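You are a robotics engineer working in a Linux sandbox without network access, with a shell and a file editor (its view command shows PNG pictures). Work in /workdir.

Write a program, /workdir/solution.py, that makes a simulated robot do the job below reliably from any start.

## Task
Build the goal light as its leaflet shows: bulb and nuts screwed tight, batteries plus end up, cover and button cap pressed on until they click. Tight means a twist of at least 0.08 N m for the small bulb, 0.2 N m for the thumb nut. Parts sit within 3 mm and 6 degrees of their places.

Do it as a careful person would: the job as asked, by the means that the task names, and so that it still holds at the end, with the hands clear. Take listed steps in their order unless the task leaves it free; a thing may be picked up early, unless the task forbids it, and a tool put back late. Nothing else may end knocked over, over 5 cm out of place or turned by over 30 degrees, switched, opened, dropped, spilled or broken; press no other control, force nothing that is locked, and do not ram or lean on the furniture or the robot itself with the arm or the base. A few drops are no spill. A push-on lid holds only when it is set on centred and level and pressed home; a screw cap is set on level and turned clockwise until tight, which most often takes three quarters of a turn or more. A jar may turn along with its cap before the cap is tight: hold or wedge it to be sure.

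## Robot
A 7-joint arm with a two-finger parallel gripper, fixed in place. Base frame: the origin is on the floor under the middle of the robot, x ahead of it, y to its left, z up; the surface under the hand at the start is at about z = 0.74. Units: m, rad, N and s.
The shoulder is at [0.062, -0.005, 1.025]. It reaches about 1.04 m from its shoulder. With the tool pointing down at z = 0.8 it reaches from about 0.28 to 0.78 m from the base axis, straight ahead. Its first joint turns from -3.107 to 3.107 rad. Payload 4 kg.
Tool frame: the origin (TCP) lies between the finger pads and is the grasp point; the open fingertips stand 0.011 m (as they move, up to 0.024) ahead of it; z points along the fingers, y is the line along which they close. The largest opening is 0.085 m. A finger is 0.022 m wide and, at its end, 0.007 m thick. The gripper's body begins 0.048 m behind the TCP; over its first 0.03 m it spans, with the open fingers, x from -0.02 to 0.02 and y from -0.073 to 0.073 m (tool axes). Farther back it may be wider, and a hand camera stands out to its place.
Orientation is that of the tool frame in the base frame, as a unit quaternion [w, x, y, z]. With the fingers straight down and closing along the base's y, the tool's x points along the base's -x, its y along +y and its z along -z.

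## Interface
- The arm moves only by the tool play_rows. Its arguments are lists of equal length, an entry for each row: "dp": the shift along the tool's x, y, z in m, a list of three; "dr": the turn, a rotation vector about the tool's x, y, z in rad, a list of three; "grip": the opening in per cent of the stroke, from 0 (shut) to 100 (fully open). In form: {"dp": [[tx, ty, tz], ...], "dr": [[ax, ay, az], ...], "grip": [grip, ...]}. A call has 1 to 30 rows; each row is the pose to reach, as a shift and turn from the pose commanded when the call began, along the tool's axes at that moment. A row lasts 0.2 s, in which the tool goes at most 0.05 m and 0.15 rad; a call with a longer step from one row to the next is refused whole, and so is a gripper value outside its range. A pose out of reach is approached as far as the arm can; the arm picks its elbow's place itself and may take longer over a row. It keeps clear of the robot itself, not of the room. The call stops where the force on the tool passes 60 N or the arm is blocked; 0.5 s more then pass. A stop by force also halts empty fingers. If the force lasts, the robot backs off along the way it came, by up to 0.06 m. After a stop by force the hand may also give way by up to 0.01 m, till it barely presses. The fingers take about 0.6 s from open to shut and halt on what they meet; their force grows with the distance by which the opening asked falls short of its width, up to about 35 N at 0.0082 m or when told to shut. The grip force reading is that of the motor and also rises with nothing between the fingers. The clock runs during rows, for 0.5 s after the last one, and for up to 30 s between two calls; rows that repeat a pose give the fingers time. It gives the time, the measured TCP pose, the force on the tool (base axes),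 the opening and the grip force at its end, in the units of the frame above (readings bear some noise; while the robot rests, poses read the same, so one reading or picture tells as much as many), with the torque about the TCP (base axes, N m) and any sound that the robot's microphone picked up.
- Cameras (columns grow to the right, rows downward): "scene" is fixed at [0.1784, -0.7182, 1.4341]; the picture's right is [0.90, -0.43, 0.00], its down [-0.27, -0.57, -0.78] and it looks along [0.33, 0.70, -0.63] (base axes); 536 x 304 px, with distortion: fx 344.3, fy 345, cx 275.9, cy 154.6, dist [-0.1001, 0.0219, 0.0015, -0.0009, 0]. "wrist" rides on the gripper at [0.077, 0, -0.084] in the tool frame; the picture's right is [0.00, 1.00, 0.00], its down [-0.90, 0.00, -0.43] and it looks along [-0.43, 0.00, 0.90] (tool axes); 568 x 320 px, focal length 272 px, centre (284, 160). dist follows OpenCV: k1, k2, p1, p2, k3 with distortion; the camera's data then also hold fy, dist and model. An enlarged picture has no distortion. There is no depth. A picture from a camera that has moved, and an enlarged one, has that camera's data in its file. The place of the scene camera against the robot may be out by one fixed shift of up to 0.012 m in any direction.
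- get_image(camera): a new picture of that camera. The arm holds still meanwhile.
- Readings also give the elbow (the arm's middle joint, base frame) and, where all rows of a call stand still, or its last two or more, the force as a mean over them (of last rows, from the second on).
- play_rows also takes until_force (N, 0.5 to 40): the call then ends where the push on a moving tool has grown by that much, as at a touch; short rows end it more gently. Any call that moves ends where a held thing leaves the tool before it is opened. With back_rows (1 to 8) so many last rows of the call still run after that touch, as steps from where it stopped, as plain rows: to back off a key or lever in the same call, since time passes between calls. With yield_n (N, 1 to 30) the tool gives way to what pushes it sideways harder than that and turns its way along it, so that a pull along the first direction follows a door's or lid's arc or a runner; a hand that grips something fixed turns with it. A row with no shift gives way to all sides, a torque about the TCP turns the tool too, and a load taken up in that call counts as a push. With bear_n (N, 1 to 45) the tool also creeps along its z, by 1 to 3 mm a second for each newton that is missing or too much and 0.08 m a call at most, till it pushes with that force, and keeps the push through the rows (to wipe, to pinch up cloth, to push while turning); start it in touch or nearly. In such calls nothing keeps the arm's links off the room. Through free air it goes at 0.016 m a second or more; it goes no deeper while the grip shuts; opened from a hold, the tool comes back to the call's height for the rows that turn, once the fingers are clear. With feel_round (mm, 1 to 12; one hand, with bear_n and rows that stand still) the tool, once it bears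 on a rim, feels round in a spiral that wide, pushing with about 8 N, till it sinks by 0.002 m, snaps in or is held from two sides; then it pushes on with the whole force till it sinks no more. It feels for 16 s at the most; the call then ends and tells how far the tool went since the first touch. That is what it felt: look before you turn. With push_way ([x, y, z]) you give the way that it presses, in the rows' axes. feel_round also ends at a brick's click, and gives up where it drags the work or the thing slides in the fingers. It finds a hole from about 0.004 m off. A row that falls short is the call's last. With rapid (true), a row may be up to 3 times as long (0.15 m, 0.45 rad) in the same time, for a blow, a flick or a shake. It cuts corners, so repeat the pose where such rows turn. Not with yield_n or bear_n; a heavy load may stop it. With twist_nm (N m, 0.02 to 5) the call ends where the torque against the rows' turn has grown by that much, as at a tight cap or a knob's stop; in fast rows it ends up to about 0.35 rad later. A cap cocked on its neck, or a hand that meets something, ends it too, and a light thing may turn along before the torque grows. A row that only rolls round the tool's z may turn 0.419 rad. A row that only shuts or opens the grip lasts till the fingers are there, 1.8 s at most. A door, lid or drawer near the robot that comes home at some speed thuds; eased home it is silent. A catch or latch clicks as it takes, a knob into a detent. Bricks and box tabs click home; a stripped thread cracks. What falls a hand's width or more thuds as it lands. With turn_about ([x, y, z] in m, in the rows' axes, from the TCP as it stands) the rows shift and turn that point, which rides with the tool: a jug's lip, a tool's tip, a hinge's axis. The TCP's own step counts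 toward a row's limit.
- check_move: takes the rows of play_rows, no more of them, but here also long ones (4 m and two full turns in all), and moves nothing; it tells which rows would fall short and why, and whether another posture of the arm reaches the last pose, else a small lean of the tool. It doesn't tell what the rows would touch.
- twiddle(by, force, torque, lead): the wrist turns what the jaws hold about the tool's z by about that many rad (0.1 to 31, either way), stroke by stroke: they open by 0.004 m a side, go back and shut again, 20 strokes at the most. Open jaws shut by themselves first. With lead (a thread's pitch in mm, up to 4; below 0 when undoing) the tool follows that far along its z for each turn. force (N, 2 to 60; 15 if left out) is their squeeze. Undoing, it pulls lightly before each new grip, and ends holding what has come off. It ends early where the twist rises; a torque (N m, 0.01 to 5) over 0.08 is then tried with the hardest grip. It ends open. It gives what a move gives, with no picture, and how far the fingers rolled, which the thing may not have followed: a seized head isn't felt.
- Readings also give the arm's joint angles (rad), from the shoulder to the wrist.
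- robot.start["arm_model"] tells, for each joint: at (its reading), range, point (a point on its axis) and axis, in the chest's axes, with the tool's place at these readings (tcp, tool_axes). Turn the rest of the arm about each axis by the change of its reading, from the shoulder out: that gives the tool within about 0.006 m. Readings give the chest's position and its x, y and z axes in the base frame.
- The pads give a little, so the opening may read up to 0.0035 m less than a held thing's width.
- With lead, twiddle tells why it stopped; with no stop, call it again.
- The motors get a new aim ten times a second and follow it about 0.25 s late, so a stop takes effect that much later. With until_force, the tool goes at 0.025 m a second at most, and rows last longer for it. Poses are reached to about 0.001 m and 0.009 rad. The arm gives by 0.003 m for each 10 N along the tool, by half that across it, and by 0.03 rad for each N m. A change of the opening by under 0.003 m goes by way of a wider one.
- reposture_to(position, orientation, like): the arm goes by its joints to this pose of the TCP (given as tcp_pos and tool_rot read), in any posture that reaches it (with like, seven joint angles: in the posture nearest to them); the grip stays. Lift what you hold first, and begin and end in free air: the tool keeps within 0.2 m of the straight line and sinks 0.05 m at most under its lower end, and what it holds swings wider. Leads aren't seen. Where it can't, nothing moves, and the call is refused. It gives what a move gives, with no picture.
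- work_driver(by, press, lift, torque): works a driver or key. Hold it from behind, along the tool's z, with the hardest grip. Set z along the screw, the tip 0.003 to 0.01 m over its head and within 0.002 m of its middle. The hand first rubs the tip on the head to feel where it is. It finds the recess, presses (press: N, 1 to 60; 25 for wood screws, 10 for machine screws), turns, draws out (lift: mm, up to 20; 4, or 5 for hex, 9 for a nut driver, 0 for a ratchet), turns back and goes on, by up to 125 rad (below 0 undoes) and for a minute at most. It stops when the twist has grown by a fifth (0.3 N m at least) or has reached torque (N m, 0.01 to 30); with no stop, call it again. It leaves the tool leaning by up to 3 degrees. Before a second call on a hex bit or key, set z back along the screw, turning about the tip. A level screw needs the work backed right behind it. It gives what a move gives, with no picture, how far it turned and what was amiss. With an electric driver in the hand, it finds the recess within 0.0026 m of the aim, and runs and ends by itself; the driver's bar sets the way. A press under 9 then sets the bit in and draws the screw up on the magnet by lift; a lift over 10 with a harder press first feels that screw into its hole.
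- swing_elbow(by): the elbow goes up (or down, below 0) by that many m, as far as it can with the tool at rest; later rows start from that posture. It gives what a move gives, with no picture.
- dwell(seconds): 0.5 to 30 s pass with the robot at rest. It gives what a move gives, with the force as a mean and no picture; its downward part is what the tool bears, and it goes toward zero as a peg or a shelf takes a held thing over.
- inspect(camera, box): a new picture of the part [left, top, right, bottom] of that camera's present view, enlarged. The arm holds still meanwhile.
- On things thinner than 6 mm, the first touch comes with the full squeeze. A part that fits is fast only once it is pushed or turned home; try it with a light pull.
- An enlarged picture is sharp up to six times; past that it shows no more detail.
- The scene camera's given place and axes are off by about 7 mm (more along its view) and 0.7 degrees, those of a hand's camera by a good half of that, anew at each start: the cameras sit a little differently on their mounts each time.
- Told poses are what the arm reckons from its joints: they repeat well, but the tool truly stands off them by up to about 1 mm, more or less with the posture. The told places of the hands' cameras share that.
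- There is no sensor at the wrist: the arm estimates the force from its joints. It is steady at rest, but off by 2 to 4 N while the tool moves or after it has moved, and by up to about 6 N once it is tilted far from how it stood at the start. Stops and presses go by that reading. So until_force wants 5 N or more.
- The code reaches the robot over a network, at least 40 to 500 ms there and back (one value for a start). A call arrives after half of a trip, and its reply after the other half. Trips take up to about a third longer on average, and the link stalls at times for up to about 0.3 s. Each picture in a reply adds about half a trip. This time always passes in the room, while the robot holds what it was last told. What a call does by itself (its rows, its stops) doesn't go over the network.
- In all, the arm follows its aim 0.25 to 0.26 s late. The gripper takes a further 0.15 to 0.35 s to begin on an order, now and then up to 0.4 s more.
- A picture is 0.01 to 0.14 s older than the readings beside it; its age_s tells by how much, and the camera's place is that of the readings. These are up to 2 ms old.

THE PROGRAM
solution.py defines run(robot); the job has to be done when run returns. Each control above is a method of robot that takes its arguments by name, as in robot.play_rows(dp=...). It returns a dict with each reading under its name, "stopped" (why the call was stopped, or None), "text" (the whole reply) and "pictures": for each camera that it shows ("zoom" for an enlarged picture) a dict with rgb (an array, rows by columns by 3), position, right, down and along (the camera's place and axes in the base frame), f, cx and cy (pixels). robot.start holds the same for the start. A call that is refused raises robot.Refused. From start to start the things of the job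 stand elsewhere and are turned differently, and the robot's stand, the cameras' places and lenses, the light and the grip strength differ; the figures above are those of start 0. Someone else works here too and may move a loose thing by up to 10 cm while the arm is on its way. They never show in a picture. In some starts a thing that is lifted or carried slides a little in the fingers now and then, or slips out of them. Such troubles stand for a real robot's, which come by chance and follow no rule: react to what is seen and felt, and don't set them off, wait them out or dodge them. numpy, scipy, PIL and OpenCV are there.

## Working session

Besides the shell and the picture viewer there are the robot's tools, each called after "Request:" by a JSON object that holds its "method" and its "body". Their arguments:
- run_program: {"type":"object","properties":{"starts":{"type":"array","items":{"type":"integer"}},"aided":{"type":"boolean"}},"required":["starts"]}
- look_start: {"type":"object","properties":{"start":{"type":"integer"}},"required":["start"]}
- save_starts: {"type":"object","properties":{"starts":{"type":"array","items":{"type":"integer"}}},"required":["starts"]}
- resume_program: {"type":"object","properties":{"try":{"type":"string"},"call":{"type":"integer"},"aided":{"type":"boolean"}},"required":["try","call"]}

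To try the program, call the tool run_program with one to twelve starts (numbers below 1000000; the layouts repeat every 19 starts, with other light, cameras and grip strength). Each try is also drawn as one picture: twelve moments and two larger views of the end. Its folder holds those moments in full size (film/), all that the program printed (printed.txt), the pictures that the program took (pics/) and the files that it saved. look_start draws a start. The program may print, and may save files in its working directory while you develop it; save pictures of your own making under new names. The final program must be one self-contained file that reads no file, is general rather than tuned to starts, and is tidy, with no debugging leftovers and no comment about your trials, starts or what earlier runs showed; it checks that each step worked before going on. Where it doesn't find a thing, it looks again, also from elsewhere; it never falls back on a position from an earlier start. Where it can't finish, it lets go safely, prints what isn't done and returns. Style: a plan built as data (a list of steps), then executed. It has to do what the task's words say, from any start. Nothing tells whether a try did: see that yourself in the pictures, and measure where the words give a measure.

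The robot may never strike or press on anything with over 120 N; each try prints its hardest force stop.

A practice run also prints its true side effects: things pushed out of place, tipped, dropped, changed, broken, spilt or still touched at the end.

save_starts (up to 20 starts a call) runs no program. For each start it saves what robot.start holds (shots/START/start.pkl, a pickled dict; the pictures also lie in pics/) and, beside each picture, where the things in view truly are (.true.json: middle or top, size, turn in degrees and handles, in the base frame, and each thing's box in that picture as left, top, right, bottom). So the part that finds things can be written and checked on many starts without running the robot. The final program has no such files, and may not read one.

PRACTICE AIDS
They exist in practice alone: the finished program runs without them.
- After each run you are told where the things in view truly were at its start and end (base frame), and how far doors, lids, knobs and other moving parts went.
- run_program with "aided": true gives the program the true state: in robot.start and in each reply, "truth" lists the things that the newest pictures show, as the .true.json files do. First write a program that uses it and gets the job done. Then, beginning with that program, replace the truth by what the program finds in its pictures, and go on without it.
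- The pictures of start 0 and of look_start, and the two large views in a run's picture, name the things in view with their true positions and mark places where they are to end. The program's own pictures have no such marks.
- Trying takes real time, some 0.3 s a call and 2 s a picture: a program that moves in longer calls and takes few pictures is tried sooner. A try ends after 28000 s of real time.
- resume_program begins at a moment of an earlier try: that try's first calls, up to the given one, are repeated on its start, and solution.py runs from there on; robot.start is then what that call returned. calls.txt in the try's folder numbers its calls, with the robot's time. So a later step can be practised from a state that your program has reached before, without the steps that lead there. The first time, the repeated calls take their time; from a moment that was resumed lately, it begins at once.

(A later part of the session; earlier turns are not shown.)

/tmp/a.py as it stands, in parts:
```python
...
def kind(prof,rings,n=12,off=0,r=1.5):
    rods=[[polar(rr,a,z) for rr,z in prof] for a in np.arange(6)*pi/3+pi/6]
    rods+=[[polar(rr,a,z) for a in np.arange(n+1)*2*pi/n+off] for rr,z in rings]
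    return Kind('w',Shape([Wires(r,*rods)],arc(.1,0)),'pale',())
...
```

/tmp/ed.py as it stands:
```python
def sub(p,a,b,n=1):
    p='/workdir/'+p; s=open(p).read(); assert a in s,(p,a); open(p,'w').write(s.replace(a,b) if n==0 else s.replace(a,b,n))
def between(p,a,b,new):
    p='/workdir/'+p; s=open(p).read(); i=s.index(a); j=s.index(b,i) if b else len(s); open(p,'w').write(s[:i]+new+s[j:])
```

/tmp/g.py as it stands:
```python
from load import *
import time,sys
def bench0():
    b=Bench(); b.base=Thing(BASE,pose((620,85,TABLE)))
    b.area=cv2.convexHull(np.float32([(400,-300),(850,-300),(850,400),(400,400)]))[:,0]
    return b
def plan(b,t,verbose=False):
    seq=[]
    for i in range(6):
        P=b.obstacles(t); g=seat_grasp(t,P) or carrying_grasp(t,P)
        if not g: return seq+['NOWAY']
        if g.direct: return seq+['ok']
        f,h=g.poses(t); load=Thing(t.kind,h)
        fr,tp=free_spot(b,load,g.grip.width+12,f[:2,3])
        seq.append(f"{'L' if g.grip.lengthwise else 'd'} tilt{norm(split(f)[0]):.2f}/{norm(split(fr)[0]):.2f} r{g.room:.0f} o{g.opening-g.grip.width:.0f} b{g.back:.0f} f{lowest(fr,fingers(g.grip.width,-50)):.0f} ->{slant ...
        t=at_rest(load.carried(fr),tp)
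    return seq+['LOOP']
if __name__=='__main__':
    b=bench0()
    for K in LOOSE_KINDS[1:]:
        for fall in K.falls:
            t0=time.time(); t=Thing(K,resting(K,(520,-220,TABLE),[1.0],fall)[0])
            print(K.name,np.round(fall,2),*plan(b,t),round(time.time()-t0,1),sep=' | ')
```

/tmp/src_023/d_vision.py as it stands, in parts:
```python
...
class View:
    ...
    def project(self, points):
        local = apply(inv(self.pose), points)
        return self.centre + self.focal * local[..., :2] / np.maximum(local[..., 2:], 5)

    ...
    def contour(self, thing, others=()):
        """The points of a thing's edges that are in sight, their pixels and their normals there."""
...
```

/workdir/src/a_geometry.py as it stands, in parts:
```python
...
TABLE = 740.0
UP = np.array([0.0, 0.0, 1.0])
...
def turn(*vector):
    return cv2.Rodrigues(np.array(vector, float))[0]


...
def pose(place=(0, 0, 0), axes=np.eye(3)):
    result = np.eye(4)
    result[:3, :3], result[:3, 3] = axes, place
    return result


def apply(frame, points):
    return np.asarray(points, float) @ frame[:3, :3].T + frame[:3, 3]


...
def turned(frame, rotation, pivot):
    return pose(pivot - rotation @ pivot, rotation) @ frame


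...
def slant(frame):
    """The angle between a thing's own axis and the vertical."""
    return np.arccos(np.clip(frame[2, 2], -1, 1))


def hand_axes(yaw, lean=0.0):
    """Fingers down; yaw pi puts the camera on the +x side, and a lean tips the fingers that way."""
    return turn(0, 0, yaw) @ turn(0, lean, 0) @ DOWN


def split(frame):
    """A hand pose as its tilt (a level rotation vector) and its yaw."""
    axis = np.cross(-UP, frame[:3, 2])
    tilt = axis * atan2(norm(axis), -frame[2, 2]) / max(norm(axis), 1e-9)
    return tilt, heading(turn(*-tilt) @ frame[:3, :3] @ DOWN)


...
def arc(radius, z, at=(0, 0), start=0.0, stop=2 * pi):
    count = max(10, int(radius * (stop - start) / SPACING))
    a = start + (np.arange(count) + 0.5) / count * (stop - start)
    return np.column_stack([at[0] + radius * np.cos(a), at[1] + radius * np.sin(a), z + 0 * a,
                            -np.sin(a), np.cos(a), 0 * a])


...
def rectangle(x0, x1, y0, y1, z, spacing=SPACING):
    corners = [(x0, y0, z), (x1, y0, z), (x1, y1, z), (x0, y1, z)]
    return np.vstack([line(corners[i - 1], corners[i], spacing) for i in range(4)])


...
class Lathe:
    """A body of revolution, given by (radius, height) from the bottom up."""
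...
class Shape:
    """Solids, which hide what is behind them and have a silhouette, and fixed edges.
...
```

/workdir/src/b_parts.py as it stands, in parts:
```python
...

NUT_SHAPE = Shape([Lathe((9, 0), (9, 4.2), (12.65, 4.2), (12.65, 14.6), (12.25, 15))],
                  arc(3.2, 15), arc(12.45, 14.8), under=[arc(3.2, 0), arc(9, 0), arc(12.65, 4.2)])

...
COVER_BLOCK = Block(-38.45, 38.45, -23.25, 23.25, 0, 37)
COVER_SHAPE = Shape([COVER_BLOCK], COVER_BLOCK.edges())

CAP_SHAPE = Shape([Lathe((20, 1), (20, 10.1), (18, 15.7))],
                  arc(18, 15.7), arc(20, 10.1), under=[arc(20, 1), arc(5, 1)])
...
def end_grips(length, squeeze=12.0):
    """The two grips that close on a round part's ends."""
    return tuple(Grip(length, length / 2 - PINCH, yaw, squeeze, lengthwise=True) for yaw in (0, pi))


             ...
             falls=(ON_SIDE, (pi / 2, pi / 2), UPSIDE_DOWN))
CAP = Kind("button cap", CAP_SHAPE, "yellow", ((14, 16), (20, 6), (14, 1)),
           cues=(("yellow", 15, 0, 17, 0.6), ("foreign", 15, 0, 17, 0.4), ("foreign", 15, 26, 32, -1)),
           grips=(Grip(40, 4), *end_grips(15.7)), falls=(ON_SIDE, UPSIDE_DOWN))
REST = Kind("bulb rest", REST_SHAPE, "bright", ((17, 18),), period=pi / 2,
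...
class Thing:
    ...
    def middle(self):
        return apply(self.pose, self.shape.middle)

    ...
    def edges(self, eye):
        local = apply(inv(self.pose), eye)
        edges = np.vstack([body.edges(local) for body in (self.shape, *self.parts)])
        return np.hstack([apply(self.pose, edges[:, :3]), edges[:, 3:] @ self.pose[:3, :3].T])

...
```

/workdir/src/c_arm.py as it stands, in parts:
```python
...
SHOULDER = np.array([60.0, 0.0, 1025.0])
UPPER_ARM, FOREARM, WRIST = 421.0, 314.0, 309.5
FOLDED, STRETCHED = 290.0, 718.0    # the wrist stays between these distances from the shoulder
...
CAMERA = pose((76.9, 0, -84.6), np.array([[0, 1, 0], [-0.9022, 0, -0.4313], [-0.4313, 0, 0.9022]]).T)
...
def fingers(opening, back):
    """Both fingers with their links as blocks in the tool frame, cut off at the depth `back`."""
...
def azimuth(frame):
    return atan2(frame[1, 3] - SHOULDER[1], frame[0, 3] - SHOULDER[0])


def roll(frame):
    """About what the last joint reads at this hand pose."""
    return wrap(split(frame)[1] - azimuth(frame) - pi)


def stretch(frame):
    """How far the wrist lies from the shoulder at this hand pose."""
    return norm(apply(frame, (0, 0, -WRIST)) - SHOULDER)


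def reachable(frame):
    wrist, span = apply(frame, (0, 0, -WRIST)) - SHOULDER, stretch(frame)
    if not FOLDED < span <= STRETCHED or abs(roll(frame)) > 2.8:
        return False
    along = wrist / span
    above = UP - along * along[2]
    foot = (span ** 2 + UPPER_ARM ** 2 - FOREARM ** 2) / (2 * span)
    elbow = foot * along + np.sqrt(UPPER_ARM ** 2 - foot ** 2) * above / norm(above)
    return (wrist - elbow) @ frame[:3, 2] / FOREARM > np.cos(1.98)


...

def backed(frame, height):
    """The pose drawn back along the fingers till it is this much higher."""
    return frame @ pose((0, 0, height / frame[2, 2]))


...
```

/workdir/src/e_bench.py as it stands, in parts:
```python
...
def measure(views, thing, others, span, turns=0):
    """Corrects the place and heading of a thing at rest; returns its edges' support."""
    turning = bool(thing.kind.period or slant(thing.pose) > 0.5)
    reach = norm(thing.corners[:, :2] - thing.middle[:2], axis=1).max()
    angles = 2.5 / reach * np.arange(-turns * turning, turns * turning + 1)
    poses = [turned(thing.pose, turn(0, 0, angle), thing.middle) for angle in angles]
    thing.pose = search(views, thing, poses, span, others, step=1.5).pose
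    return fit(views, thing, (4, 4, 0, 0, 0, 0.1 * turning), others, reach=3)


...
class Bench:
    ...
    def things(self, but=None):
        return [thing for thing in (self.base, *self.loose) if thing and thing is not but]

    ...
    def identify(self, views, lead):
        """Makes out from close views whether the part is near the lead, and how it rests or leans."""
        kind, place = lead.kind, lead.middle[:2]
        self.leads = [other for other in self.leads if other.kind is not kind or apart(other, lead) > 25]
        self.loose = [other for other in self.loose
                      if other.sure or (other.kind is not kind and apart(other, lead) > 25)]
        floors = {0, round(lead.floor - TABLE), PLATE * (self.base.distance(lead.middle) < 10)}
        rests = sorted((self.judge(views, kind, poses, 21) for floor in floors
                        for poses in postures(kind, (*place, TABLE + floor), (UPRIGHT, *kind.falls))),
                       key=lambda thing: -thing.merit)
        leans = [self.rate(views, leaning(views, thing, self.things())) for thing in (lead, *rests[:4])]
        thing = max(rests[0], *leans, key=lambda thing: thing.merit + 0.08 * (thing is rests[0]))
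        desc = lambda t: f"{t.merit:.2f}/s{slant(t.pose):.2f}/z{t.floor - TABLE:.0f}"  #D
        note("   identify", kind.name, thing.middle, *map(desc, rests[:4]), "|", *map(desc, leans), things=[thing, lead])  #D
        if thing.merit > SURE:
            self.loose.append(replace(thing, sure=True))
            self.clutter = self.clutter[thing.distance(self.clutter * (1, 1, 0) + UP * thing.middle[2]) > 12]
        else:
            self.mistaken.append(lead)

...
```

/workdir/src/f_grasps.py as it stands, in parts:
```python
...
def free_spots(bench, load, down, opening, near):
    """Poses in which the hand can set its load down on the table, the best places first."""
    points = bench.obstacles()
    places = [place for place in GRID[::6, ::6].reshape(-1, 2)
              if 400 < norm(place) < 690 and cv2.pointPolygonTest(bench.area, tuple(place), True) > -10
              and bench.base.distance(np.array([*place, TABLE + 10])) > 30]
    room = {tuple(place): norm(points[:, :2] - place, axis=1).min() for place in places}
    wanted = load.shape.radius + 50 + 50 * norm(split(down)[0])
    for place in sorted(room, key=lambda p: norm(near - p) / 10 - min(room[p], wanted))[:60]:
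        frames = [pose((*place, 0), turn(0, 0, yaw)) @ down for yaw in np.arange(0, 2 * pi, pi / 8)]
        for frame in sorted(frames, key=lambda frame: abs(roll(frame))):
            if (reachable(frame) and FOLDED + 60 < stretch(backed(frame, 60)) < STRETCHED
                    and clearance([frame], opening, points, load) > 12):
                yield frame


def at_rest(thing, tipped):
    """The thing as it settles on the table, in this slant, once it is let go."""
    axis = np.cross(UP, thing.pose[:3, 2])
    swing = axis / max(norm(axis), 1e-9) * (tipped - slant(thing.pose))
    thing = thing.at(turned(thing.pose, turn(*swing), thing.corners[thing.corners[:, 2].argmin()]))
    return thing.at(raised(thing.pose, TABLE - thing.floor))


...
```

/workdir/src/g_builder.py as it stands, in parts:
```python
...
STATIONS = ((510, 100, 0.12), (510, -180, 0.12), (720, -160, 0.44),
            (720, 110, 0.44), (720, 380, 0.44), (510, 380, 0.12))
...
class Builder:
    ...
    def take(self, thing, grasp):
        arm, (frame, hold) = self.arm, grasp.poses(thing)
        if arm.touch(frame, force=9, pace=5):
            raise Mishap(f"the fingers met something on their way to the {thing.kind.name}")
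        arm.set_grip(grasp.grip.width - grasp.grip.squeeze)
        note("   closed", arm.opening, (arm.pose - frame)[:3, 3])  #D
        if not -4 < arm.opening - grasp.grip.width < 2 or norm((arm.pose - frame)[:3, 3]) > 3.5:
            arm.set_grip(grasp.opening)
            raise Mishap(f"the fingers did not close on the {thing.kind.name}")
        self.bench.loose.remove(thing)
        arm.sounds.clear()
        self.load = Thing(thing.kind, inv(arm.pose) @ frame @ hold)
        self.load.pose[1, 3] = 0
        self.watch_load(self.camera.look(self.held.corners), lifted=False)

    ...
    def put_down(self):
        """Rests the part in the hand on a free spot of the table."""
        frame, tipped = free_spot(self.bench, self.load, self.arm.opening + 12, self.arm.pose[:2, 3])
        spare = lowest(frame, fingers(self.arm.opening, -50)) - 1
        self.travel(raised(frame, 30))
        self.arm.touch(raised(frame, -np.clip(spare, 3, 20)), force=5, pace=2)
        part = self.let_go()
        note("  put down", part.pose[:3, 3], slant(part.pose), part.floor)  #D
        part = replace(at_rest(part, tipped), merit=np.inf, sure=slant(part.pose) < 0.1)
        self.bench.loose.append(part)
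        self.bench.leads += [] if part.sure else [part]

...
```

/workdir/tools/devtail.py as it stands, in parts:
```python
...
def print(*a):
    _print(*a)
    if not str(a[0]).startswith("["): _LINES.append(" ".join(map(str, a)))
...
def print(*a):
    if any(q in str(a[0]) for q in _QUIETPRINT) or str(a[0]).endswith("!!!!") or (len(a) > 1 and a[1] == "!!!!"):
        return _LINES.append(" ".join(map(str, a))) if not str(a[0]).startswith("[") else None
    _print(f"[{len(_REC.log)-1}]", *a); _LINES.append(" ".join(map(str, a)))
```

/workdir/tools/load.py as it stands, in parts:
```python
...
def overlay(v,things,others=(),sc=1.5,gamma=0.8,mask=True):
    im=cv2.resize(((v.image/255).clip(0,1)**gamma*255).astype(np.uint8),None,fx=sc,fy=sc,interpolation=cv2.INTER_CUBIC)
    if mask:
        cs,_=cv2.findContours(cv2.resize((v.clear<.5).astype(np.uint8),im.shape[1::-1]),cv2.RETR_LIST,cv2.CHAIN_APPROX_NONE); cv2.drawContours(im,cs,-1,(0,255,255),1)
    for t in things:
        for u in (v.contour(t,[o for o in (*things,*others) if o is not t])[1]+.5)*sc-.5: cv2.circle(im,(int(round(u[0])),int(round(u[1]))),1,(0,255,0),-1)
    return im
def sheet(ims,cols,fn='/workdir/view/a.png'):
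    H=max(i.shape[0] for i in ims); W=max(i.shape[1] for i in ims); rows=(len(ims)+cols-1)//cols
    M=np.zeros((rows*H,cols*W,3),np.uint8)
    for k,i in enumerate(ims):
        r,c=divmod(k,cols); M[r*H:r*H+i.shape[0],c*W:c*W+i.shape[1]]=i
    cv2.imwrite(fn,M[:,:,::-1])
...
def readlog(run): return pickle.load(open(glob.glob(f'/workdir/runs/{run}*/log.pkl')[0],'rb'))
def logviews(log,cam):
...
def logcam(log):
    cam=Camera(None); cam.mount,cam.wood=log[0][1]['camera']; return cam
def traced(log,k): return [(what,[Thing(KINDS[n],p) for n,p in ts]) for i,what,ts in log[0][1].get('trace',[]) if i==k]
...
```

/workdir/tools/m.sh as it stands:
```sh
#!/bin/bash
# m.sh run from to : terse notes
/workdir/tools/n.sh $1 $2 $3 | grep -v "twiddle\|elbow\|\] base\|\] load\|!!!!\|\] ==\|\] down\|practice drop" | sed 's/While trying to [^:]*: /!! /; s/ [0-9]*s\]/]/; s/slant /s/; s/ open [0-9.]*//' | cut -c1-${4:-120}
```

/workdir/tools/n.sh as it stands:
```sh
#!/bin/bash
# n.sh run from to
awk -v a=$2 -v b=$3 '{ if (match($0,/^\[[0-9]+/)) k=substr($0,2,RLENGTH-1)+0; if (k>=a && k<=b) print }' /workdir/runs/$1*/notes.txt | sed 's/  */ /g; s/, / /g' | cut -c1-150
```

```bash
cd /workdir; tools/m.sh 025_start41 0 2000 170 | sed 's/found.*\(.\{40\}\)$/found ..\1/'
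```

```text
[26] calibrated True [570.02 185.14] [3.74 -2.31 -4.55]
[26] found ..er:1.23 ttery:1.21 ttery:1.12 guard:1.10
[26] take bulb s0.0 tilt 0.6 roll -0.04 w 28 back 0.0 room 20.57 leaves 0 direct
[29] confirm bulb [684.04 193.83] 0.64 1.12
[32] confirm bulb [683.91 193.64] 0.71 0.22
[35] closed 27.2 [0.15 -0.15 -0.06]
[38] DROP bulb [482.89 247.78] 1.58 62.54
[57] found ...20 guard:1.19 ttery:1.12 bulb:1.12?L1.3
[67] identify bulb [491.88 183.83 752.53] 1.22/s1.31/z0 1.13/s1.57/z0 0.78/s3.14/z0 0.73/s0.00/z0 | 1.23/s1.30/z0 1.20/s1.40/z0 1.23/s1.30/z0 0.8
[67] take bulb s1.31 tilt 0.35 roll -0.6 w 47.7 back 5.0 room 3.52 leaves 1.31 
[70] confirm bulb [487.9 161.24] 0.66 0.36
[73] confirm bulb [487.93 160.91] 0.64 0.53
[76] closed 48.0 [-0.16 -0.21 0.26]
bulb !! the bulb is not in the fingers as it should be
[83] put down [432.39 73.08 753.07] 1.31 746.57
[96] found ...24 guard:1.19 ttery:1.15 bulb:1.18?L1.3
[105] identify bulb [441.75 71.28 752.53] 1.26/s1.31/z0 1.08/s1.57/z0 0.86/s1.57/z0 0.86/s1.31/z0 | 1.26/s1.31/z0 1.26/s1.30/z0 1.26/s1.30/z0 0.8
[105] take bulb s1.31 tilt 0.31 roll 1.15 w 28 back 0.0 room 15.41 leaves 0 
[108] confirm bulb [436.88 48.62] 0.65 0.18
[111] confirm bulb [437.43 48.32] 0.69 0.64
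[114] closed 27.6 [0.05 -0.2 -0.04]
[119] put down [396.42 57.87 740.53] 0.07 740.09
[119] STANDS bulb
[119] take reflector s0.0 tilt 0.6 roll 2.72 w 47 back 0.0 room 14.61 leaves 0 direct
[123] confirm reflector [773.45 383.21] 0.74 1.75
[126] confirm reflector [774.53 383.82] 0.73 1.35
[129] closed 46.8 [-0.73 0.19 -0.17]
[132] DROP reflector [395.27 308.36] 1.51 54.11
reflector !! a move was cut short (fell short)
reflector !! a move was cut short (fell short)
reflector !! a move was cut short (fell short)
reflector !! a move was cut short (fell short)
FAILED reflector
[147] take guard s0.0 tilt 0.6 roll -0.54 w 24 back 0.0 room 40.0 leaves 0 direct
[151] confirm guard [592.53 489.63] 0.63 1.46
[154] confirm guard [592.48 489.55] 0.58 0.22
[157] closed 24.0 [0.59 0.67 1.73]
[160] DROP guard [530.81 218.22] 1.41 81.22
[176] found ..ry:1.25 bulb:1.23 ttery:1.20 ector:1.14?
[185] identify guard [524.97 197.03 806.42] 0.99/s1.65/z28 0.92/s1.65/z28 0.79/s1.77/z28 0.77/s1.65/z28 | -0.20/s1.72/z15 1.21/s1.63/z28 1.02/s1.
[185] take guard s1.63 tilt 0.63 roll 1.38 w 24 back 0.0 room 21.38 leaves 0 
[188] confirm guard [520.34 255.83] 0.64 0.83
[191] confirm guard [519.79 255.79] 0.62 0.58
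[194] closed 24.0 [0.24 -0.22 0.21]
[199] put down [399.33 -75.9 748.03] 0.14 742.29
[208] identify guard [398.98 -79.98 798.5] 1.23/s0.00/z0 0.69/s1.77/z0 0.68/s1.77/z0 0.68/s1.77/z0 | 1.23/s0.00/z0 1.23/s0.00/z0 0.70/s1.82/z0 0.
[208] STANDS guard
[208] take thumb nut s0.0 tilt 0.8 roll 2.19 w 25.3 back 0.0 room 11.33 leaves 0 direct
[211] confirm thumb nut [535.63 -37.67] 0.75 1.43
[214] confirm thumb nut [536.06 -38.29] 0.77 0.75
[217] closed 26.0 [0.11 0.35 -0.41]
[221] DROP thumb nut [660.31 214.24] 1.78 108.95
[237] found ..6 guard:1.11 b nut:1.34?L3.1 ector:1.16?
[246] identify thumb nut [708.06 265.12 747.5] 1.32/s3.14/z0 1.19/s0.00/z0 0.86/s1.57/z0 0.83/s1.57/z0 | 1.30/s3.11/z0 1.30/s3.08/z0 1.21/s0.01/z
[246] take thumb nut s3.14 tilt 0.74 roll 0.0 w 25.3 back 0.0 room 18.61 leaves 1.57 
[249] confirm thumb nut [708.08 265.29] 0.66 5.13
[249] take thumb nut s3.14 tilt 0.74 roll 0.0 w 25.3 back 0.0 room 18.61 leaves 1.57 
[252] confirm thumb nut [708.24 265.08] 0.67 18.21
[252] take thumb nut s3.14 tilt 0.74 roll 0.01 w 25.3 back 0.0 room 18.61 leaves 1.57 
[255] confirm thumb nut [708.36 265.12] 0.66 18.07
[258] confirm thumb nut [708.97 264.8] 0.54 5.65
[261] closed 13.2 [-0.9 11.79 13.69]
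thumb nut !! the fingers did not close on the thumb nut
thumb nut !! a move was cut short (fell short)
[279] found ..4 guard:1.12 b nut:1.29?L3.1 ector:1.22?
[288] identify thumb nut [708.2 265.43 747.5] 1.30/s3.14/z0 1.21/s0.00/z0 0.86/s1.57/z0 0.83/s1.57/z0 | 1.30/s3.10/z0 1.29/s3.07/z0 1.20/s0.03/z0
[288] take thumb nut s3.14 tilt 0.74 roll 0.0 w 25.3 back 0.0 room 18.61 leaves 1.57 
[291] confirm thumb nut [707.93 265.21] 0.66 19.93
[291] take thumb nut s3.14 tilt 0.84 roll -0.73 w 25.3 back 0.0 room 14.79 leaves 1.57 
[294] confirm thumb nut [707.87 265.41] 0.67 14.31
[294] take thumb nut s3.14 tilt 0.84 roll -0.74 w 25.3 back 0.0 room 14.72 leaves 1.57 
[298] confirm thumb nut [707.97 265.37] 0.67 2.6
[301] confirm thumb nut [707.79 265.01] 0.63 5.36
[304] closed 25.6 [0.18 0.41 0.1]
[309] put down [684.05 -73.0 753.62] 1.57 741.05
[319] identify thumb nut [685.26 -65.43 752.62] 1.25/s1.57/z0 1.15/s1.57/z0 0.93/s0.00/z0 0.83/s3.14/z0 | 1.27/s1.56/z1 1.27/s1.56/z1 1.18/s1.57/
[319] take thumb nut s1.57 tilt 0.47 roll 1.66 w 25.3 back 0.0 room 17.07 leaves 0 
[323] confirm thumb nut [685.3 -73.17] 0.77 0.43
[326] confirm thumb nut [685.37 -73.87] 0.76 0.8
[329] closed 25.6 [-0.17 0.34 0.68]
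[334] put down [682.79 -66.06 741.87] 0.17 740.38
[344] identify thumb nut [681.87 -66.11 747.5] 1.44/s0.00/z0 1.02/s3.14/z0 0.87/s1.57/z0 0.83/s1.57/z0 | 1.45/s0.02/z0 1.44/s0.02/z0 1.23/s3.11/z
[344] STANDS thumb nut
[344] take battery s0.0 tilt 0.6 roll -0.01 w 26.2 back 0.0 room 25.8 leaves 0 direct
[348] confirm battery [477.98 -53.11] 0.72 1.0
[351] confirm battery [477.92 -52.91] 0.62 0.2
[354] closed 25.6 [0.59 -0.13 0.24]
[357] DROP battery [538.98 235.96] 1.58 79.17
[374] found .. guard:1.13 ttery:1.13?L1.6P ector:1.07?
[384] identify battery [536.21 241.3 781.04] 1.32/s1.57/z28 1.15/s1.57/z28 0.72/s3.14/z28 0.27/s0.00/z28 | 1.32/s1.58/z28 1.32/s1.58/z28 1.16/s1.
[384] take battery s1.57 tilt 0.77 roll -1.37 w 26.2 back 0.0 room 15.27 leaves 0 
[387] confirm battery [552.63 222.32] 0.7 0.48
[390] confirm battery [552.6 222.44] 0.67 0.14
[393] closed 26.0 [0.22 0.17 0.13]
[398] put down [450.73 293.91 740.54] 0.0 740.54
[398] STANDS battery
[398] take battery cover s0.0 tilt 0.6 roll -0.18 w 46.5 back 0 room 31.04 leaves 0 direct
[401] confirm battery cover [630.01 -297.09] 0.84 2.31
[404] confirm battery cover [629.83 -297.03] 0.77 0.21
[407] closed 46.8 [-0.12 -0.42 -0.21]
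[410] DROP battery cover [679.53 99.06] 1.66 94.52
[427] found ..:1.12 guard:1.11 cover:1.39? ector:1.20?
[436] identify battery cover [673.3 197.51 758.5] 1.41/s0.00/z0 1.39/s3.14/z0 0.85/s1.57/z0 0.79/s1.57/z0 | 1.41/s0.00/z0 1.41/s0.00/z0 1.39/s3.1
[436] STANDS battery cover
[436] take button cap s0.0 tilt 0.6 roll 0.02 w 40 back 0.0 room 14.29 leaves 0 direct
[439] confirm button cap [376.06 -192.37] 0.84 1.46
[442] confirm button cap [375.38 -192.31] 0.79 0.69
[445] closed 40.0 [0.26 -0.27 -0.37]
[448] DROP button cap [529.26 424.4] 1.8 71.13
[464] found ..:1.13 ttery:1.04 n cap:1.30? ector:1.20?
[473] identify button cap [524.95 386.58 750.2] 1.22/s3.14/z0 1.01/s0.00/z0 0.88/s1.57/z0 0.86/s1.57/z0 | 1.33/s0.14/z4 1.55/s3.13/z3 1.34/s0.16
[473] take button cap s3.13 tilt 0.54 roll 1.02 w 40 back 0.0 room 14.1 leaves 1.57 
[476] confirm button cap [525.02 387.07] 0.89 21.35
[476] take button cap s3.13 tilt 0.55 roll 1.07 w 40 back 0.0 room 13.32 leaves 1.57 
[479] confirm button cap [525.13 386.57] 0.89 25.45
[479] take button cap s3.13 tilt 0.54 roll 1.03 w 40 back 0.0 room 13.87 leaves 1.57 
[482] confirm button cap [524.99 386.61] 0.89 25.22
[485] confirm button cap [525.42 386.38] 0.82 3.77
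button cap !! the fingers met something on their way to the button cap
[503] found ..2 guard:1.11 n cap:1.32?L3.1 ector:1.13?
[512] identify button cap [525.09 386.56 750.02] 1.24/s3.14/z0 1.01/s0.00/z0 0.88/s1.57/z0 0.86/s1.57/z0 | 1.53/s3.13/z3 1.53/s3.13/z3 1.33/s0.1
[512] take button cap s3.13 tilt 0.64 roll 1.11 w 40 back 0.0 room 12.76 leaves 1.57 
[515] confirm button cap [524.91 386.75] 0.89 23.67
[515] take button cap s3.13 tilt 0.55 roll 1.05 w 40 back 0.0 room 14.5 leaves 1.57 
[518] confirm button cap [524.73 386.74] 0.9 9.99
[518] take button cap s3.13 tilt 0.55 roll 1.02 w 40 back 0.0 room 15.2 leaves 1.57 
[521] confirm button cap [525.14 386.63] 0.88 21.61
[524] confirm button cap [524.66 386.43] 0.9 2.93
[527] closed 28.4 [5.07 4.06 12.49]
button cap !! the fingers did not close on the button cap
button cap !! a move was cut short (fell short)
[546] found ..0 ttery:1.02 n cap:1.31?L3.1 ector:1.21?
[555] identify button cap [524.41 385.13 750.27] 1.22/s3.14/z0 0.99/s0.00/z0 0.88/s1.57/z0 0.85/s1.57/z0 | 1.54/s3.13/z3 1.54/s3.13/z3 1.32/s0.1
[555] take button cap s3.13 tilt 0.54 roll 0.96 w 40 back 0.0 room 15.95 leaves 1.57 
[558] confirm button cap [524.53 385.19] 0.89 18.94
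[558] take button cap s3.13 tilt 0.55 roll 1.02 w 40 back 0.0 room 14.31 leaves 1.57 
[561] confirm button cap [524.25 385.1] 0.89 9.86
[561] take button cap s3.13 tilt 0.55 roll 0.98 w 40 back 0.0 room 15.29 leaves 1.57 
[564] confirm button cap [524.46 385.17] 0.89 5.06
[567] confirm button cap [524.57 384.69] 0.86 5.12
[570] closed 39.2 [0.41 0.01 -0.41]
[575] put down [531.64 419.8 760.39] 1.65 739.66
[586] identify button cap [538.79 411.35 759.96] 1.38/s1.57/z0 1.38/s1.57/z0 0.89/s3.14/z0 0.83/s0.00/z0 | 1.38/s1.57/z0 1.38/s1.57/z0 1.38/s1.5
[586] take button cap s1.57 tilt 0.53 roll -0.66 w 40 back 0.0 room 11.0 leaves 0 
[590] confirm button cap [530.48 411.65] 0.76 0.08
[593] confirm button cap [530.97 411.16] 0.79 0.74
[596] closed 39.6 [0.76 -0.09 -0.12]
[601] put down [538.45 420.29 742.15] 0.17 739.8
[612] identify button cap [541.17 420.8 748.35] 1.47/s0.00/z0 1.14/s3.14/z0 0.83/s1.57/z0 0.83/s1.57/z0 | 1.48/s0.00/z0 1.48/s0.00/z0 1.05/s2.94
[612] STANDS button cap
[612] take lens s0.0 tilt 0.6 roll -0.03 w 58 back 0.0 room 23.1 leaves 0 direct
[615] confirm lens [389.42 202.83] 0.86 0.39
[618] confirm lens [389.59 203.06] 0.85 0.29
[621] closed 57.2 [0.23 0.32 -0.31]
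[624] DROP lens [668.38 418.79] 1.51 103.35
[642] found ..11 ttery:1.05 lens:1.39?L1.6 ector:1.12?
[651] identify lens [676.34 420.38 768.97] 1.42/s1.57/z0 1.10/s1.57/z0 0.76/s0.00/z0 | 1.41/s1.56/z0 1.41/s1.56/z0 0.99/s1.47/z0 0.92/s0.54/z0
[651] take lens s1.57 tilt 0.77 roll -0.68 w 58 back 0.0 room 40.0 leaves 0 
[654] confirm lens [721.66 416.54] 0.8 0.82
[657] confirm lens [721.7 416.86] 0.8 0.33
[660] closed 57.6 [-0.2 -0.28 0.25]
[665] put down [396.01 186.25 741.36] 0.0 741.28
[665] STANDS lens
```

```bash
cd /workdir; cat > /tmp/b.py <<'E'
from load import *
def P(o):
    w,x,y,z=o['tool_rot']; return pose(1e3*np.array(o['tcp_pos']),Rotation.from_quat((x,y,z,w)).as_matrix())
log=readlog('025_start41')
for i in [*range(131,149),*range(259,266),*range(526,532)]:
    n,kw,o=log[i]
    if isinstance(o,dict) and 'tcp_pos' in o:
        f=P(o); print(i,n,len(kw.get('dp',[])),f[:3,3].round(),split(f)[0][:2],round(stretch(f)),reachable(f),np.round(o['joint angles'],2),np.round(o['force']),o['stopped'])
    else: print(i,n,o if isinstance(o,str) else '')
print(log[134][2]['text']); print(log[137][2]['text'])
V=logviews(log,logcam(log))
ims=[overlay(V[max(j for j in V if j<=k)],[t for w,ts in traced(log,k) for t in ts[:1]],sc=0.8,mask=False) for k in (73,77,467,473,479,586,430,433,436)]
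sheet(ims,3)
E
tools/py /tmp/b.py; tools/n.sh 025_start41 76 84
```

```text
131 play_rows 4 [766. 383. 825.] [ 0.08 -0.59] 646 True [0.7  1.06 0.27 1.01 0.08 0.54 2.58] [-3.  0. -0.] None
132 play_rows 15 [393. 307. 827.] [-0.06  0.91] 662 True [ 0.48  1.21 -0.09  0.9  -0.3   1.86  2.7 ] [ 2. -3. -2.] None
133 play_rows 1 [394. 308. 827.] [-0.06  0.91] 663 True [ 0.48  1.2  -0.09  0.9  -0.3   1.86  2.7 ] [ 1. -4. -2.] None
134 play_rows 4 [394. 307. 827.] [-0.06  0.91] 662 True [ 0.48  1.2  -0.09  0.9  -0.3   1.86  2.7 ] [ 1. -4. -2.] None
135 play_rows 5 [393. 308. 887.] [-0.06  0.91] 664 True [ 0.47  1.12 -0.12  0.89 -0.3   1.95  2.65] [ 0. -2. -1.] None
136 play_rows 9 [393. 308. 963.] [-0.06  0.91] 674 False [ 0.28  1.13 -0.73  0.81  0.02  2.05  2.31] [ 2. -4. -2.] None
137 play_rows 4 [393. 308. 963.] [-0.06  0.91] 674 False [ 0.28  1.13 -0.72  0.81  0.02  2.05  2.31] [ 2. -3. -2.] None
138 play_rows 2 [393. 308. 964.] [-0.06  0.91] 675 False [ 0.28  1.13 -0.73  0.81  0.02  2.05  2.31] [ 3. -4. -3.] None
139 play_rows 6 [393. 308. 969.] [-0.05  0.91] 675 False [ 0.26  1.14 -0.8   0.81  0.06  2.05  2.27] [ 3. -4. -2.] None
140 play_rows 4 [393. 308. 968.] [-0.05  0.91] 674 False [ 0.26  1.14 -0.8   0.81  0.06  2.05  2.27] [ 3. -4. -2.] None
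141 play_rows 2 [393. 308. 969.] [-0.05  0.91] 675 False [ 0.27  1.13 -0.77  0.81  0.04  2.05  2.28] [ 3. -4. -3.] None
142 play_rows 6 [394. 307. 972.] [-0.05  0.9 ] 674 False [ 0.27  1.12 -0.77  0.81  0.04  2.05  2.29] [ 1. -3. -3.] None
143 play_rows 4 [394. 307. 972.] [-0.05  0.9 ] 674 False [ 0.27  1.12 -0.77  0.81  0.04  2.05  2.29] [ 1. -4. -2.] None
144 play_rows 2 [393. 307. 973.] [-0.05  0.9 ] 674 False [ 0.27  1.12 -0.77  0.81  0.04  2.05  2.28] [ 2. -3. -2.] None
145 play_rows 6 [394. 308. 976.] [-0.04  0.9 ] 674 False [ 0.26  1.12 -0.77  0.81  0.03  2.05  2.28] [ 3. -3. -3.] None
146 play_rows 4 [394. 307. 976.] [-0.04  0.9 ] 674 False [ 0.26  1.12 -0.77  0.81  0.03  2.05  2.28] [ 3. -3. -3.] None
147 play_rows 2 [394. 307. 977.] [-0.04  0.9 ] 675 False [ 0.26  1.11 -0.77  0.81  0.03  2.06  2.28] [ 3. -3. -3.] None
148 play_rows 2 [394. 307. 977.] [-0.04  0.9 ] 675 False [ 0.26  1.11 -0.77  0.81  0.03  2.06  2.28] [ 3. -3. -2.] None
259 play_rows 5 [709. 291. 785.] [-0.58 -0.35] 715 True [ 0.91  1.5   1.32  0.5  -0.65  1.46 -2.21] [ 0. -2. -1.] None
260 play_rows 5 [708. 287. 781.] [-0.61 -0.27] 735 False [ 0.71  1.55  1.35  0.04 -0.7   1.74 -2.3 ] [ 0. -1. -2.] None
261 play_rows 1 [708. 287. 781.] [-0.61 -0.27] 735 False [ 0.71  1.55  1.35  0.04 -0.7   1.74 -2.3 ] [-0. -2. -2.] None
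262 play_rows 1 [708. 287. 781.] [-0.61 -0.27] 735 False [ 0.71  1.55  1.35  0.04 -0.7   1.74 -2.3 ] [-0. -2. -2.] None
263 play_rows 5 [690. 279. 836.] [-0.49 -0.6 ] 622 True [ 1.23  1.4   1.39  1.17 -0.7   0.97 -2.16] [-3.  2. -0.] None
264 play_rows 4 [690. 279. 836.] [-0.49 -0.6 ] 622 True [ 1.23  1.4   1.39  1.17 -0.7   0.97 -2.16] [-3.  1. -0.] None
265 play_rows 5 [690. 278. 896.] [-0.49 -0.6 ] 628 True [ 1.22  1.31  1.42  1.14 -0.65  1.04 -2.13] [-2.  0.  0.] None
526 play_rows 4 [535. 395. 781.] [-0.26  0.28] 735 False [ 0.7   1.49  0.16  0.04 -0.14  1.99  0.04] [ 2. -3. -1.] None
527 play_rows 1 [535. 395. 782.] [-0.26  0.28] 735 False [ 0.7   1.49  0.16  0.04 -0.14  1.99  0.04] [ 1. -4.  1.] None
528 play_rows 1 [535. 395. 780.] [-0.26  0.28] 735 False [ 0.7   1.49  0.16  0.05 -0.14  1.99  0.04] [ 0. -4. -2.] None
529 play_rows 5 [527. 389. 840.] [-0.12  0.11] 667 True [ 0.76  1.02  0.16  0.88 -0.11  1.4   0.09] [-1. -2. -1.] None
530 play_rows 4 [527. 389. 839.] [-0.12  0.11] 667 True [ 0.76  1.02  0.16  0.88 -0.11  1.4   0.09] [-1. -2. -1.] None
531 play_rows 5 [527. 389. 900.] [-0.12  0.11] 680 True [ 0.76  0.97  0.16  0.79 -0.1   1.55  0.09] [ 0. -2. -1.] None
t: 249.0
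tcp_pos: [0.3935, 0.3074, 0.8273]
tool_rot: [-0.44, -0.029, 0.897, -0.016]
force: [1.4, -3.7, -1.7]
mean force: [1.32, -3.54, -1.67]
moment: [0.18, 0.05, -0.22]
opening: 0.0652
grip_force: 0.2
joint angles: [0.475, 1.204, -0.093, 0.904, -0.3, 1.864, 2.7]
elbow: [0.4122, 0.1749, 1.1759]
joints allow a turn about the tool's z of: [5.934, -1.047]
chest position: [-0.0001, -0.0002, 1.0247]
chest axes: [[1.0, 0.0, 0.0], [0.0, 1.0, 0.0], [0.0, 0.0, 1.0]]
t: 254.0
tcp_pos: [0.3932, 0.3076, 0.9634]
tool_rot: [-0.44, -0.031, 0.897, -0.015]
force: [2.5, -3.3, -2.2]
mean force: [2.41, -3.41, -2.13]
moment: [0.01, 0.32, -0.33]
opening: 0.0652
grip_force: 0.0
joint angles: [0.284, 1.126, -0.724, 0.81, 0.023, 2.049, 2.314]
elbow: [0.4252, 0.0991, 1.21]
joints allow a turn about the tool's z of: [5.411, -0.873]
chest position: [-0.0001, -0.0002, 1.0247]
chest axes: [[1.0, 0.0, 0.0], [0.0, 1.0, 0.0], [0.0, 0.0, 1.0]]
[76 143s] closed 48.0 [-0.16 -0.21 0.26]
[77 143s] load 0.01 [0.8 -2.8 -0.8 -0.1 -0.2] | 0.05 [-7.2 3.9 16.8 -24.0 -6.3] 48.0 
bulb !! the bulb is not in the fingers as it should be
[79 145s] load 0.03 [-0.0 0.4 1.6 0.0 0.0] | 0.22 [-8.3 8.3 16.8 -266.1 -69.8] 48.0 SWUNG
[83 153s] put down [432.39 73.08 753.07] 1.31 746.57
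```

View /workdir/view/a.png

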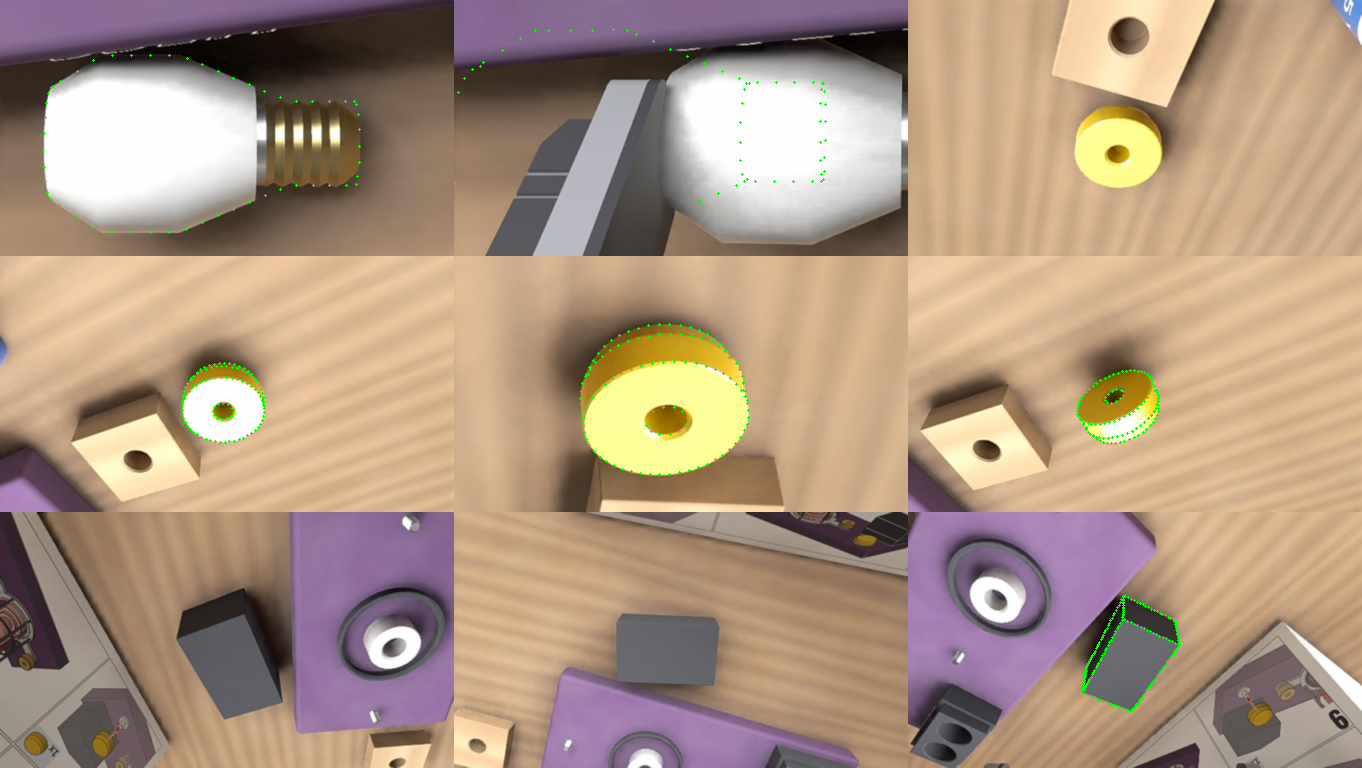

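```bash
cd /workdir; cat > /tmp/b.py <<'E'
from load import *
log=readlog('025_start41'); V=logviews(log,logcam(log))
ims=[]
t=traced(log,586)[0][1][0]
for k in [j for j in V if 576<j<=586]:
    s=4; u=V[k].project(t.middle)*s; ims.append(cv2.getRectSubPix(overlay(V[k],[t],sc=s,mask=False),(450,450),tuple(u)))
for k in (593,323,249):
    k=max(j for j in V if j<=k); t=traced(log,k)[0][1][0]; s=1.5; u=V[k].project(t.middle)*s; ims.append(cv2.getRectSubPix(overlay(V[k],[t],sc=s,mask=False),(450,450),tuple(u)))
sheet(ims,3)
E
tools/py /tmp/b.py
```

```text
(no output)
```

View /workdir/view/a.png

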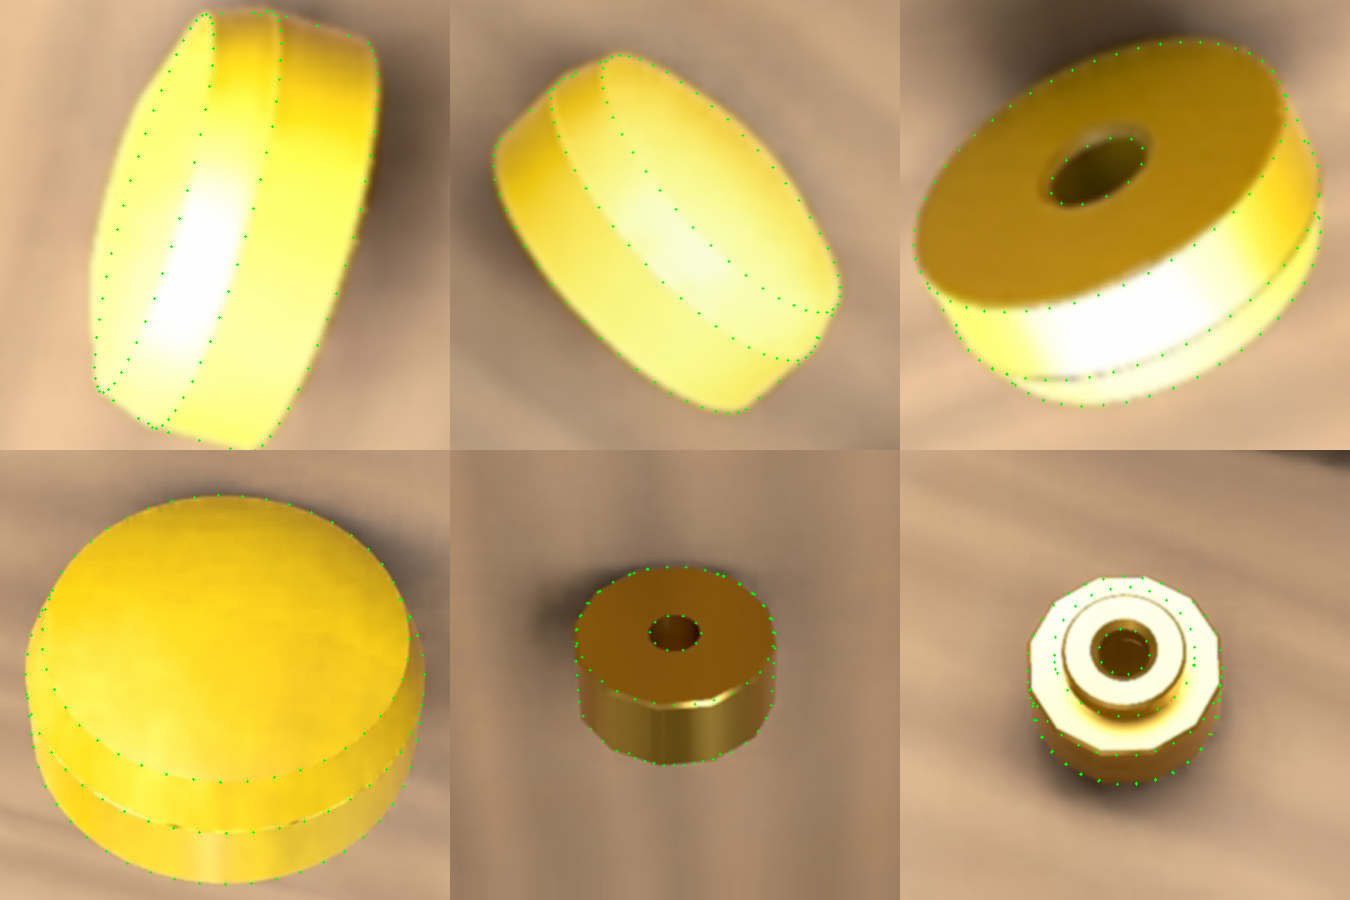

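```bash
cd /workdir; cat > /tmp/e.py <<'E'
from ed import *
sub('src/b_parts.py','Lathe((9, 0), (9, 4.2), (12.65, 4.2)','Lathe((8, 0), (8, 4.2), (12.65, 4.2)')
sub('src/b_parts.py','under=[arc(3.2, 0), arc(9, 0), arc(12.65, 4.2)]','under=[arc(4.2, 0), arc(8, 0), arc(12.5, 4.2)]')
sub('src/b_parts.py','Lathe((20, 1), (20, 10.1), (18, 15.7))]','Lathe((20, 1), (20, 10.1), (18, 15.7), (11, 17.5), (2, 18.5))]')
sub('src/b_parts.py','((14, 16), (20, 6), (14, 1))','((14, 17), (20, 6), (14, 1))')
sub('src/b_parts.py','*end_grips(15.7)','*end_grips(18)')
sub('src/b_parts.py','COVER_SHAPE = Shape([COVER_BLOCK], COVER_BLOCK.edges())','COVER_SHAPE = Shape([COVER_BLOCK], COVER_BLOCK.edges(), under=[rectangle(-35.4, 35.4, -20.2, 20.2, 0)])')
sub('src/g_builder.py','self.load.pose[1, 3] = 0','self.load.pose[1, 3] -= self.load.middle[1]')
sub('src/g_builder.py','''        part = replace(at_rest(part, tipped), merit=np.inf, sure=slant(part.pose) < 0.1)
''','''        stands = slant(part.pose) < 0.1 and abs(part.floor - TABLE) < 3
        part = replace(at_rest(part, tipped), merit=np.inf, sure=stands)
''')
sub('src/g_builder.py','[] if part.sure else [part]','[] if stands else [part]')
sub('src/e_bench.py','turning = bool(thing.kind.period or slant(thing.pose) > 0.5)','turning = bool(thing.kind.period or abs(thing.pose[2, 2]) < 0.7)')
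sub('src/e_bench.py','''        thing = max(rests[0], *leans, key=lambda thing: thing.merit + 0.08 * (thing is rests[0]))
''','''
        def evidence(thing):
            points = sum(len(view.contour(thing, self.things())[0]) for view in views)
            return points * (thing.merit + 0.08 * (thing in rests) - 0.85)

        thing = max(rests[:4] + leans, key=evidence)
''')
between('src/c_arm.py','def reachable(','def backed(','''def bend(frame):
    """The angle between the forearm and the fingers at this hand pose, with the elbow up."""
    wrist = apply(frame, (0, 0, -WRIST)) - SHOULDER
    along, span = wrist / norm(wrist), np.clip(norm(wrist), FOLDED, STRETCHED)
    above = UP - along * along[2]
    foot = (span ** 2 + UPPER_ARM ** 2 - FOREARM ** 2) / (2 * span)
    forearm = (span - foot) * along - np.sqrt(UPPER_ARM ** 2 - foot ** 2) * above / norm(above)
    return np.arccos(np.clip(forearm @ frame[:3, 2] / FOREARM, -1, 1))


def strained(frame):
    return stretch(frame) > STRETCHED or bend(frame) > 1.98


def reachable(frame):
    return stretch(frame) > FOLDED and not strained(frame) and abs(roll(frame)) < 2.8


def within_reach(frame, ahead=0.0):
    """The pose tipped away from the robot as far as need be, about a point this far along the fingers."""
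    tip = turn(0.015 * np.sin(azimuth(frame)), -0.015 * np.cos(azimuth(frame)), 0)
    for _ in range(60):
        if not strained(frame):
            break
        frame = turned(frame, tip, apply(frame, (0, 0, ahead)))
    return frame


''')
sub('src/f_grasps.py','''            if (reachable(frame) and FOLDED + 60 < stretch(backed(frame, 60)) < STRETCHED
                    and clearance''','''            above = backed(frame, 60)
            if (reachable(frame) and reachable(above) and stretch(above) > FOLDED + 60
                    and clearance''')
E
tools/py /tmp/e.py; tools/py /tmp/g.py | cut -c1-170; cat > /tmp/b.py <<'E'
from load import *
for x,y,l in STATIONS:
    ax=hand_axes(pi,l); f=pose((x,y,TABLE+430)-ax@CAMERA[:3,3],ax); print(x,y,round(stretch(f)),round(bend(f),2))
for r in (400,500,600,700,750):
    print(r,[(z,round(stretch(f)),round(bend(f),2)) for z in (800,900,1000,1100) for f in [pose((r,0,z),hand_axes(pi))]])
E
tools/py /tmp/b.py
```

```text
lens | [1.57 0.  ] | d tilt0.77/0.80 r40 o18 b0 f27 ->0.00 | ok | 0.3
battery cover | [1.57 0.  ] | d tilt0.77/0.80 r40 o18 b0 f9 ->0.00 | ok | 0.1
battery cover | [1.57 1.57] | d tilt0.87/0.70 r24 o8 b0 f9 ->0.00 | ok | 0.1
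battery cover | [3.14 0.  ] | d tilt0.64/0.93 r40 o8 b0 f10 ->1.57 | d tilt0.67/0.90 r40 o8 b0 f8 ->0.00 | ok | 0.2
button cap | [1.57 0.  ] | d tilt0.87/0.70 r20 o18 b0 f2 ->0.00 | ok | 0.3
button cap | [3.14 0.  ] | d tilt0.74/0.83 r40 o18 b0 f6 ->1.57 | d tilt0.77/0.80 r28 o18 b0 f2 ->0.00 | ok | 1.5
guard | [1.65 1.21] | d tilt0.65/0.87 r22 o18 b0 f102 ->0.13 | ok | 0.1
guard | [1.65 1.93] | d tilt0.65/0.87 r24 o18 b0 f102 ->0.13 | ok | 0.1
guard | [1.77 1.05] | d tilt0.78/0.87 r15 o18 b0 f102 ->0.13 | ok | 0.1
guard | [1.77 2.09] | d tilt0.81/0.87 r14 o18 b0 f104 ->0.13 | ok | 0.1
guard | [2.12 0.  ] | d tilt0.82/0.90 r3 o18 b5 f123 ->0.40 | ok | 0.2
reflector | [ 1.57 -1.57] | d tilt0.87/0.70 r33 o18 b0 f2 ->0.00 | ok | 0.1
reflector | [2.06 1.57] | d tilt0.76/0.85 r20 o18 b0 f6 ->0.45 | ok | 0.2
reflector | [3.14 0.  ] | d tilt0.64/0.93 r40 o18 b0 f10 ->1.57 | d tilt0.77/0.80 r35 o18 b0 f5 ->0.00 | ok | 0.6
thumb nut | [1.57 0.  ] | d tilt0.87/0.70 r16 o18 b0 f2 ->0.00 | ok | 0.3
thumb nut | [3.14 0.  ] | d tilt0.74/0.83 r40 o18 b0 f-1 ->1.57 | d tilt0.67/0.90 r32 o18 b0 f2 ->0.00 | ok | 1.5
battery | [1.57 0.  ] | d tilt0.77/0.80 r30 o18 b0 f12 ->0.00 | ok | 0.6
battery | [3.14 0.  ] | d tilt0.74/0.83 r40 o18 b0 f-0 ->1.57 | d tilt0.67/0.90 r40 o18 b0 f27 ->0.00 | ok | 2.8
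bulb | [1.31 0.  ] | d tilt0.61/0.70 r40 o18 b0 f17 ->0.00 | ok | 0.3
bulb | [1.57 0.  ] | d tilt0.77/0.80 r26 o18 b0 f17 ->0.00 | ok | 0.3
bulb | [3.14 0.  ] | d tilt0.74/0.83 r40 o18 b0 f0 ->1.57 | d tilt0.67/0.90 r40 o18 b0 f16 ->0.00 | ok | 1.6
510 100 509 1.27
510 -180 531 1.29
720 -160 608 1.0
720 110 597 0.96
720 380 699 1.33
510 380 627 1.45
400 [(800, 350, np.float64(0.45)), (900, 387, np.float64(0.79)), (1000, 443, np.float64(1.13)), (1100, 513, np.float64(1.46))]
500 [(800, 448, np.float64(0.64)), (900, 477, np.float64(0.92)), (1000, 524, np.float64(1.21)), (1100, 584, np.float64(1.52))]
600 [(800, 547, np.float64(0.85)), (900, 571, np.float64(1.09)), (1000, 610, np.float64(1.36)), (1100, 663, np.float64(1.67))]
700 [(800, 646, np.float64(1.12)), (900, 666, np.float64(1.34)), (1000, 700, np.float64(1.63)), (1100, 747, np.float64(1.86))]
750 [(800, 695, np.float64(1.31)), (900, 714, np.float64(1.56)), (1000, 746, np.float64(1.71)), (1100, 790, np.float64(1.83))]
```

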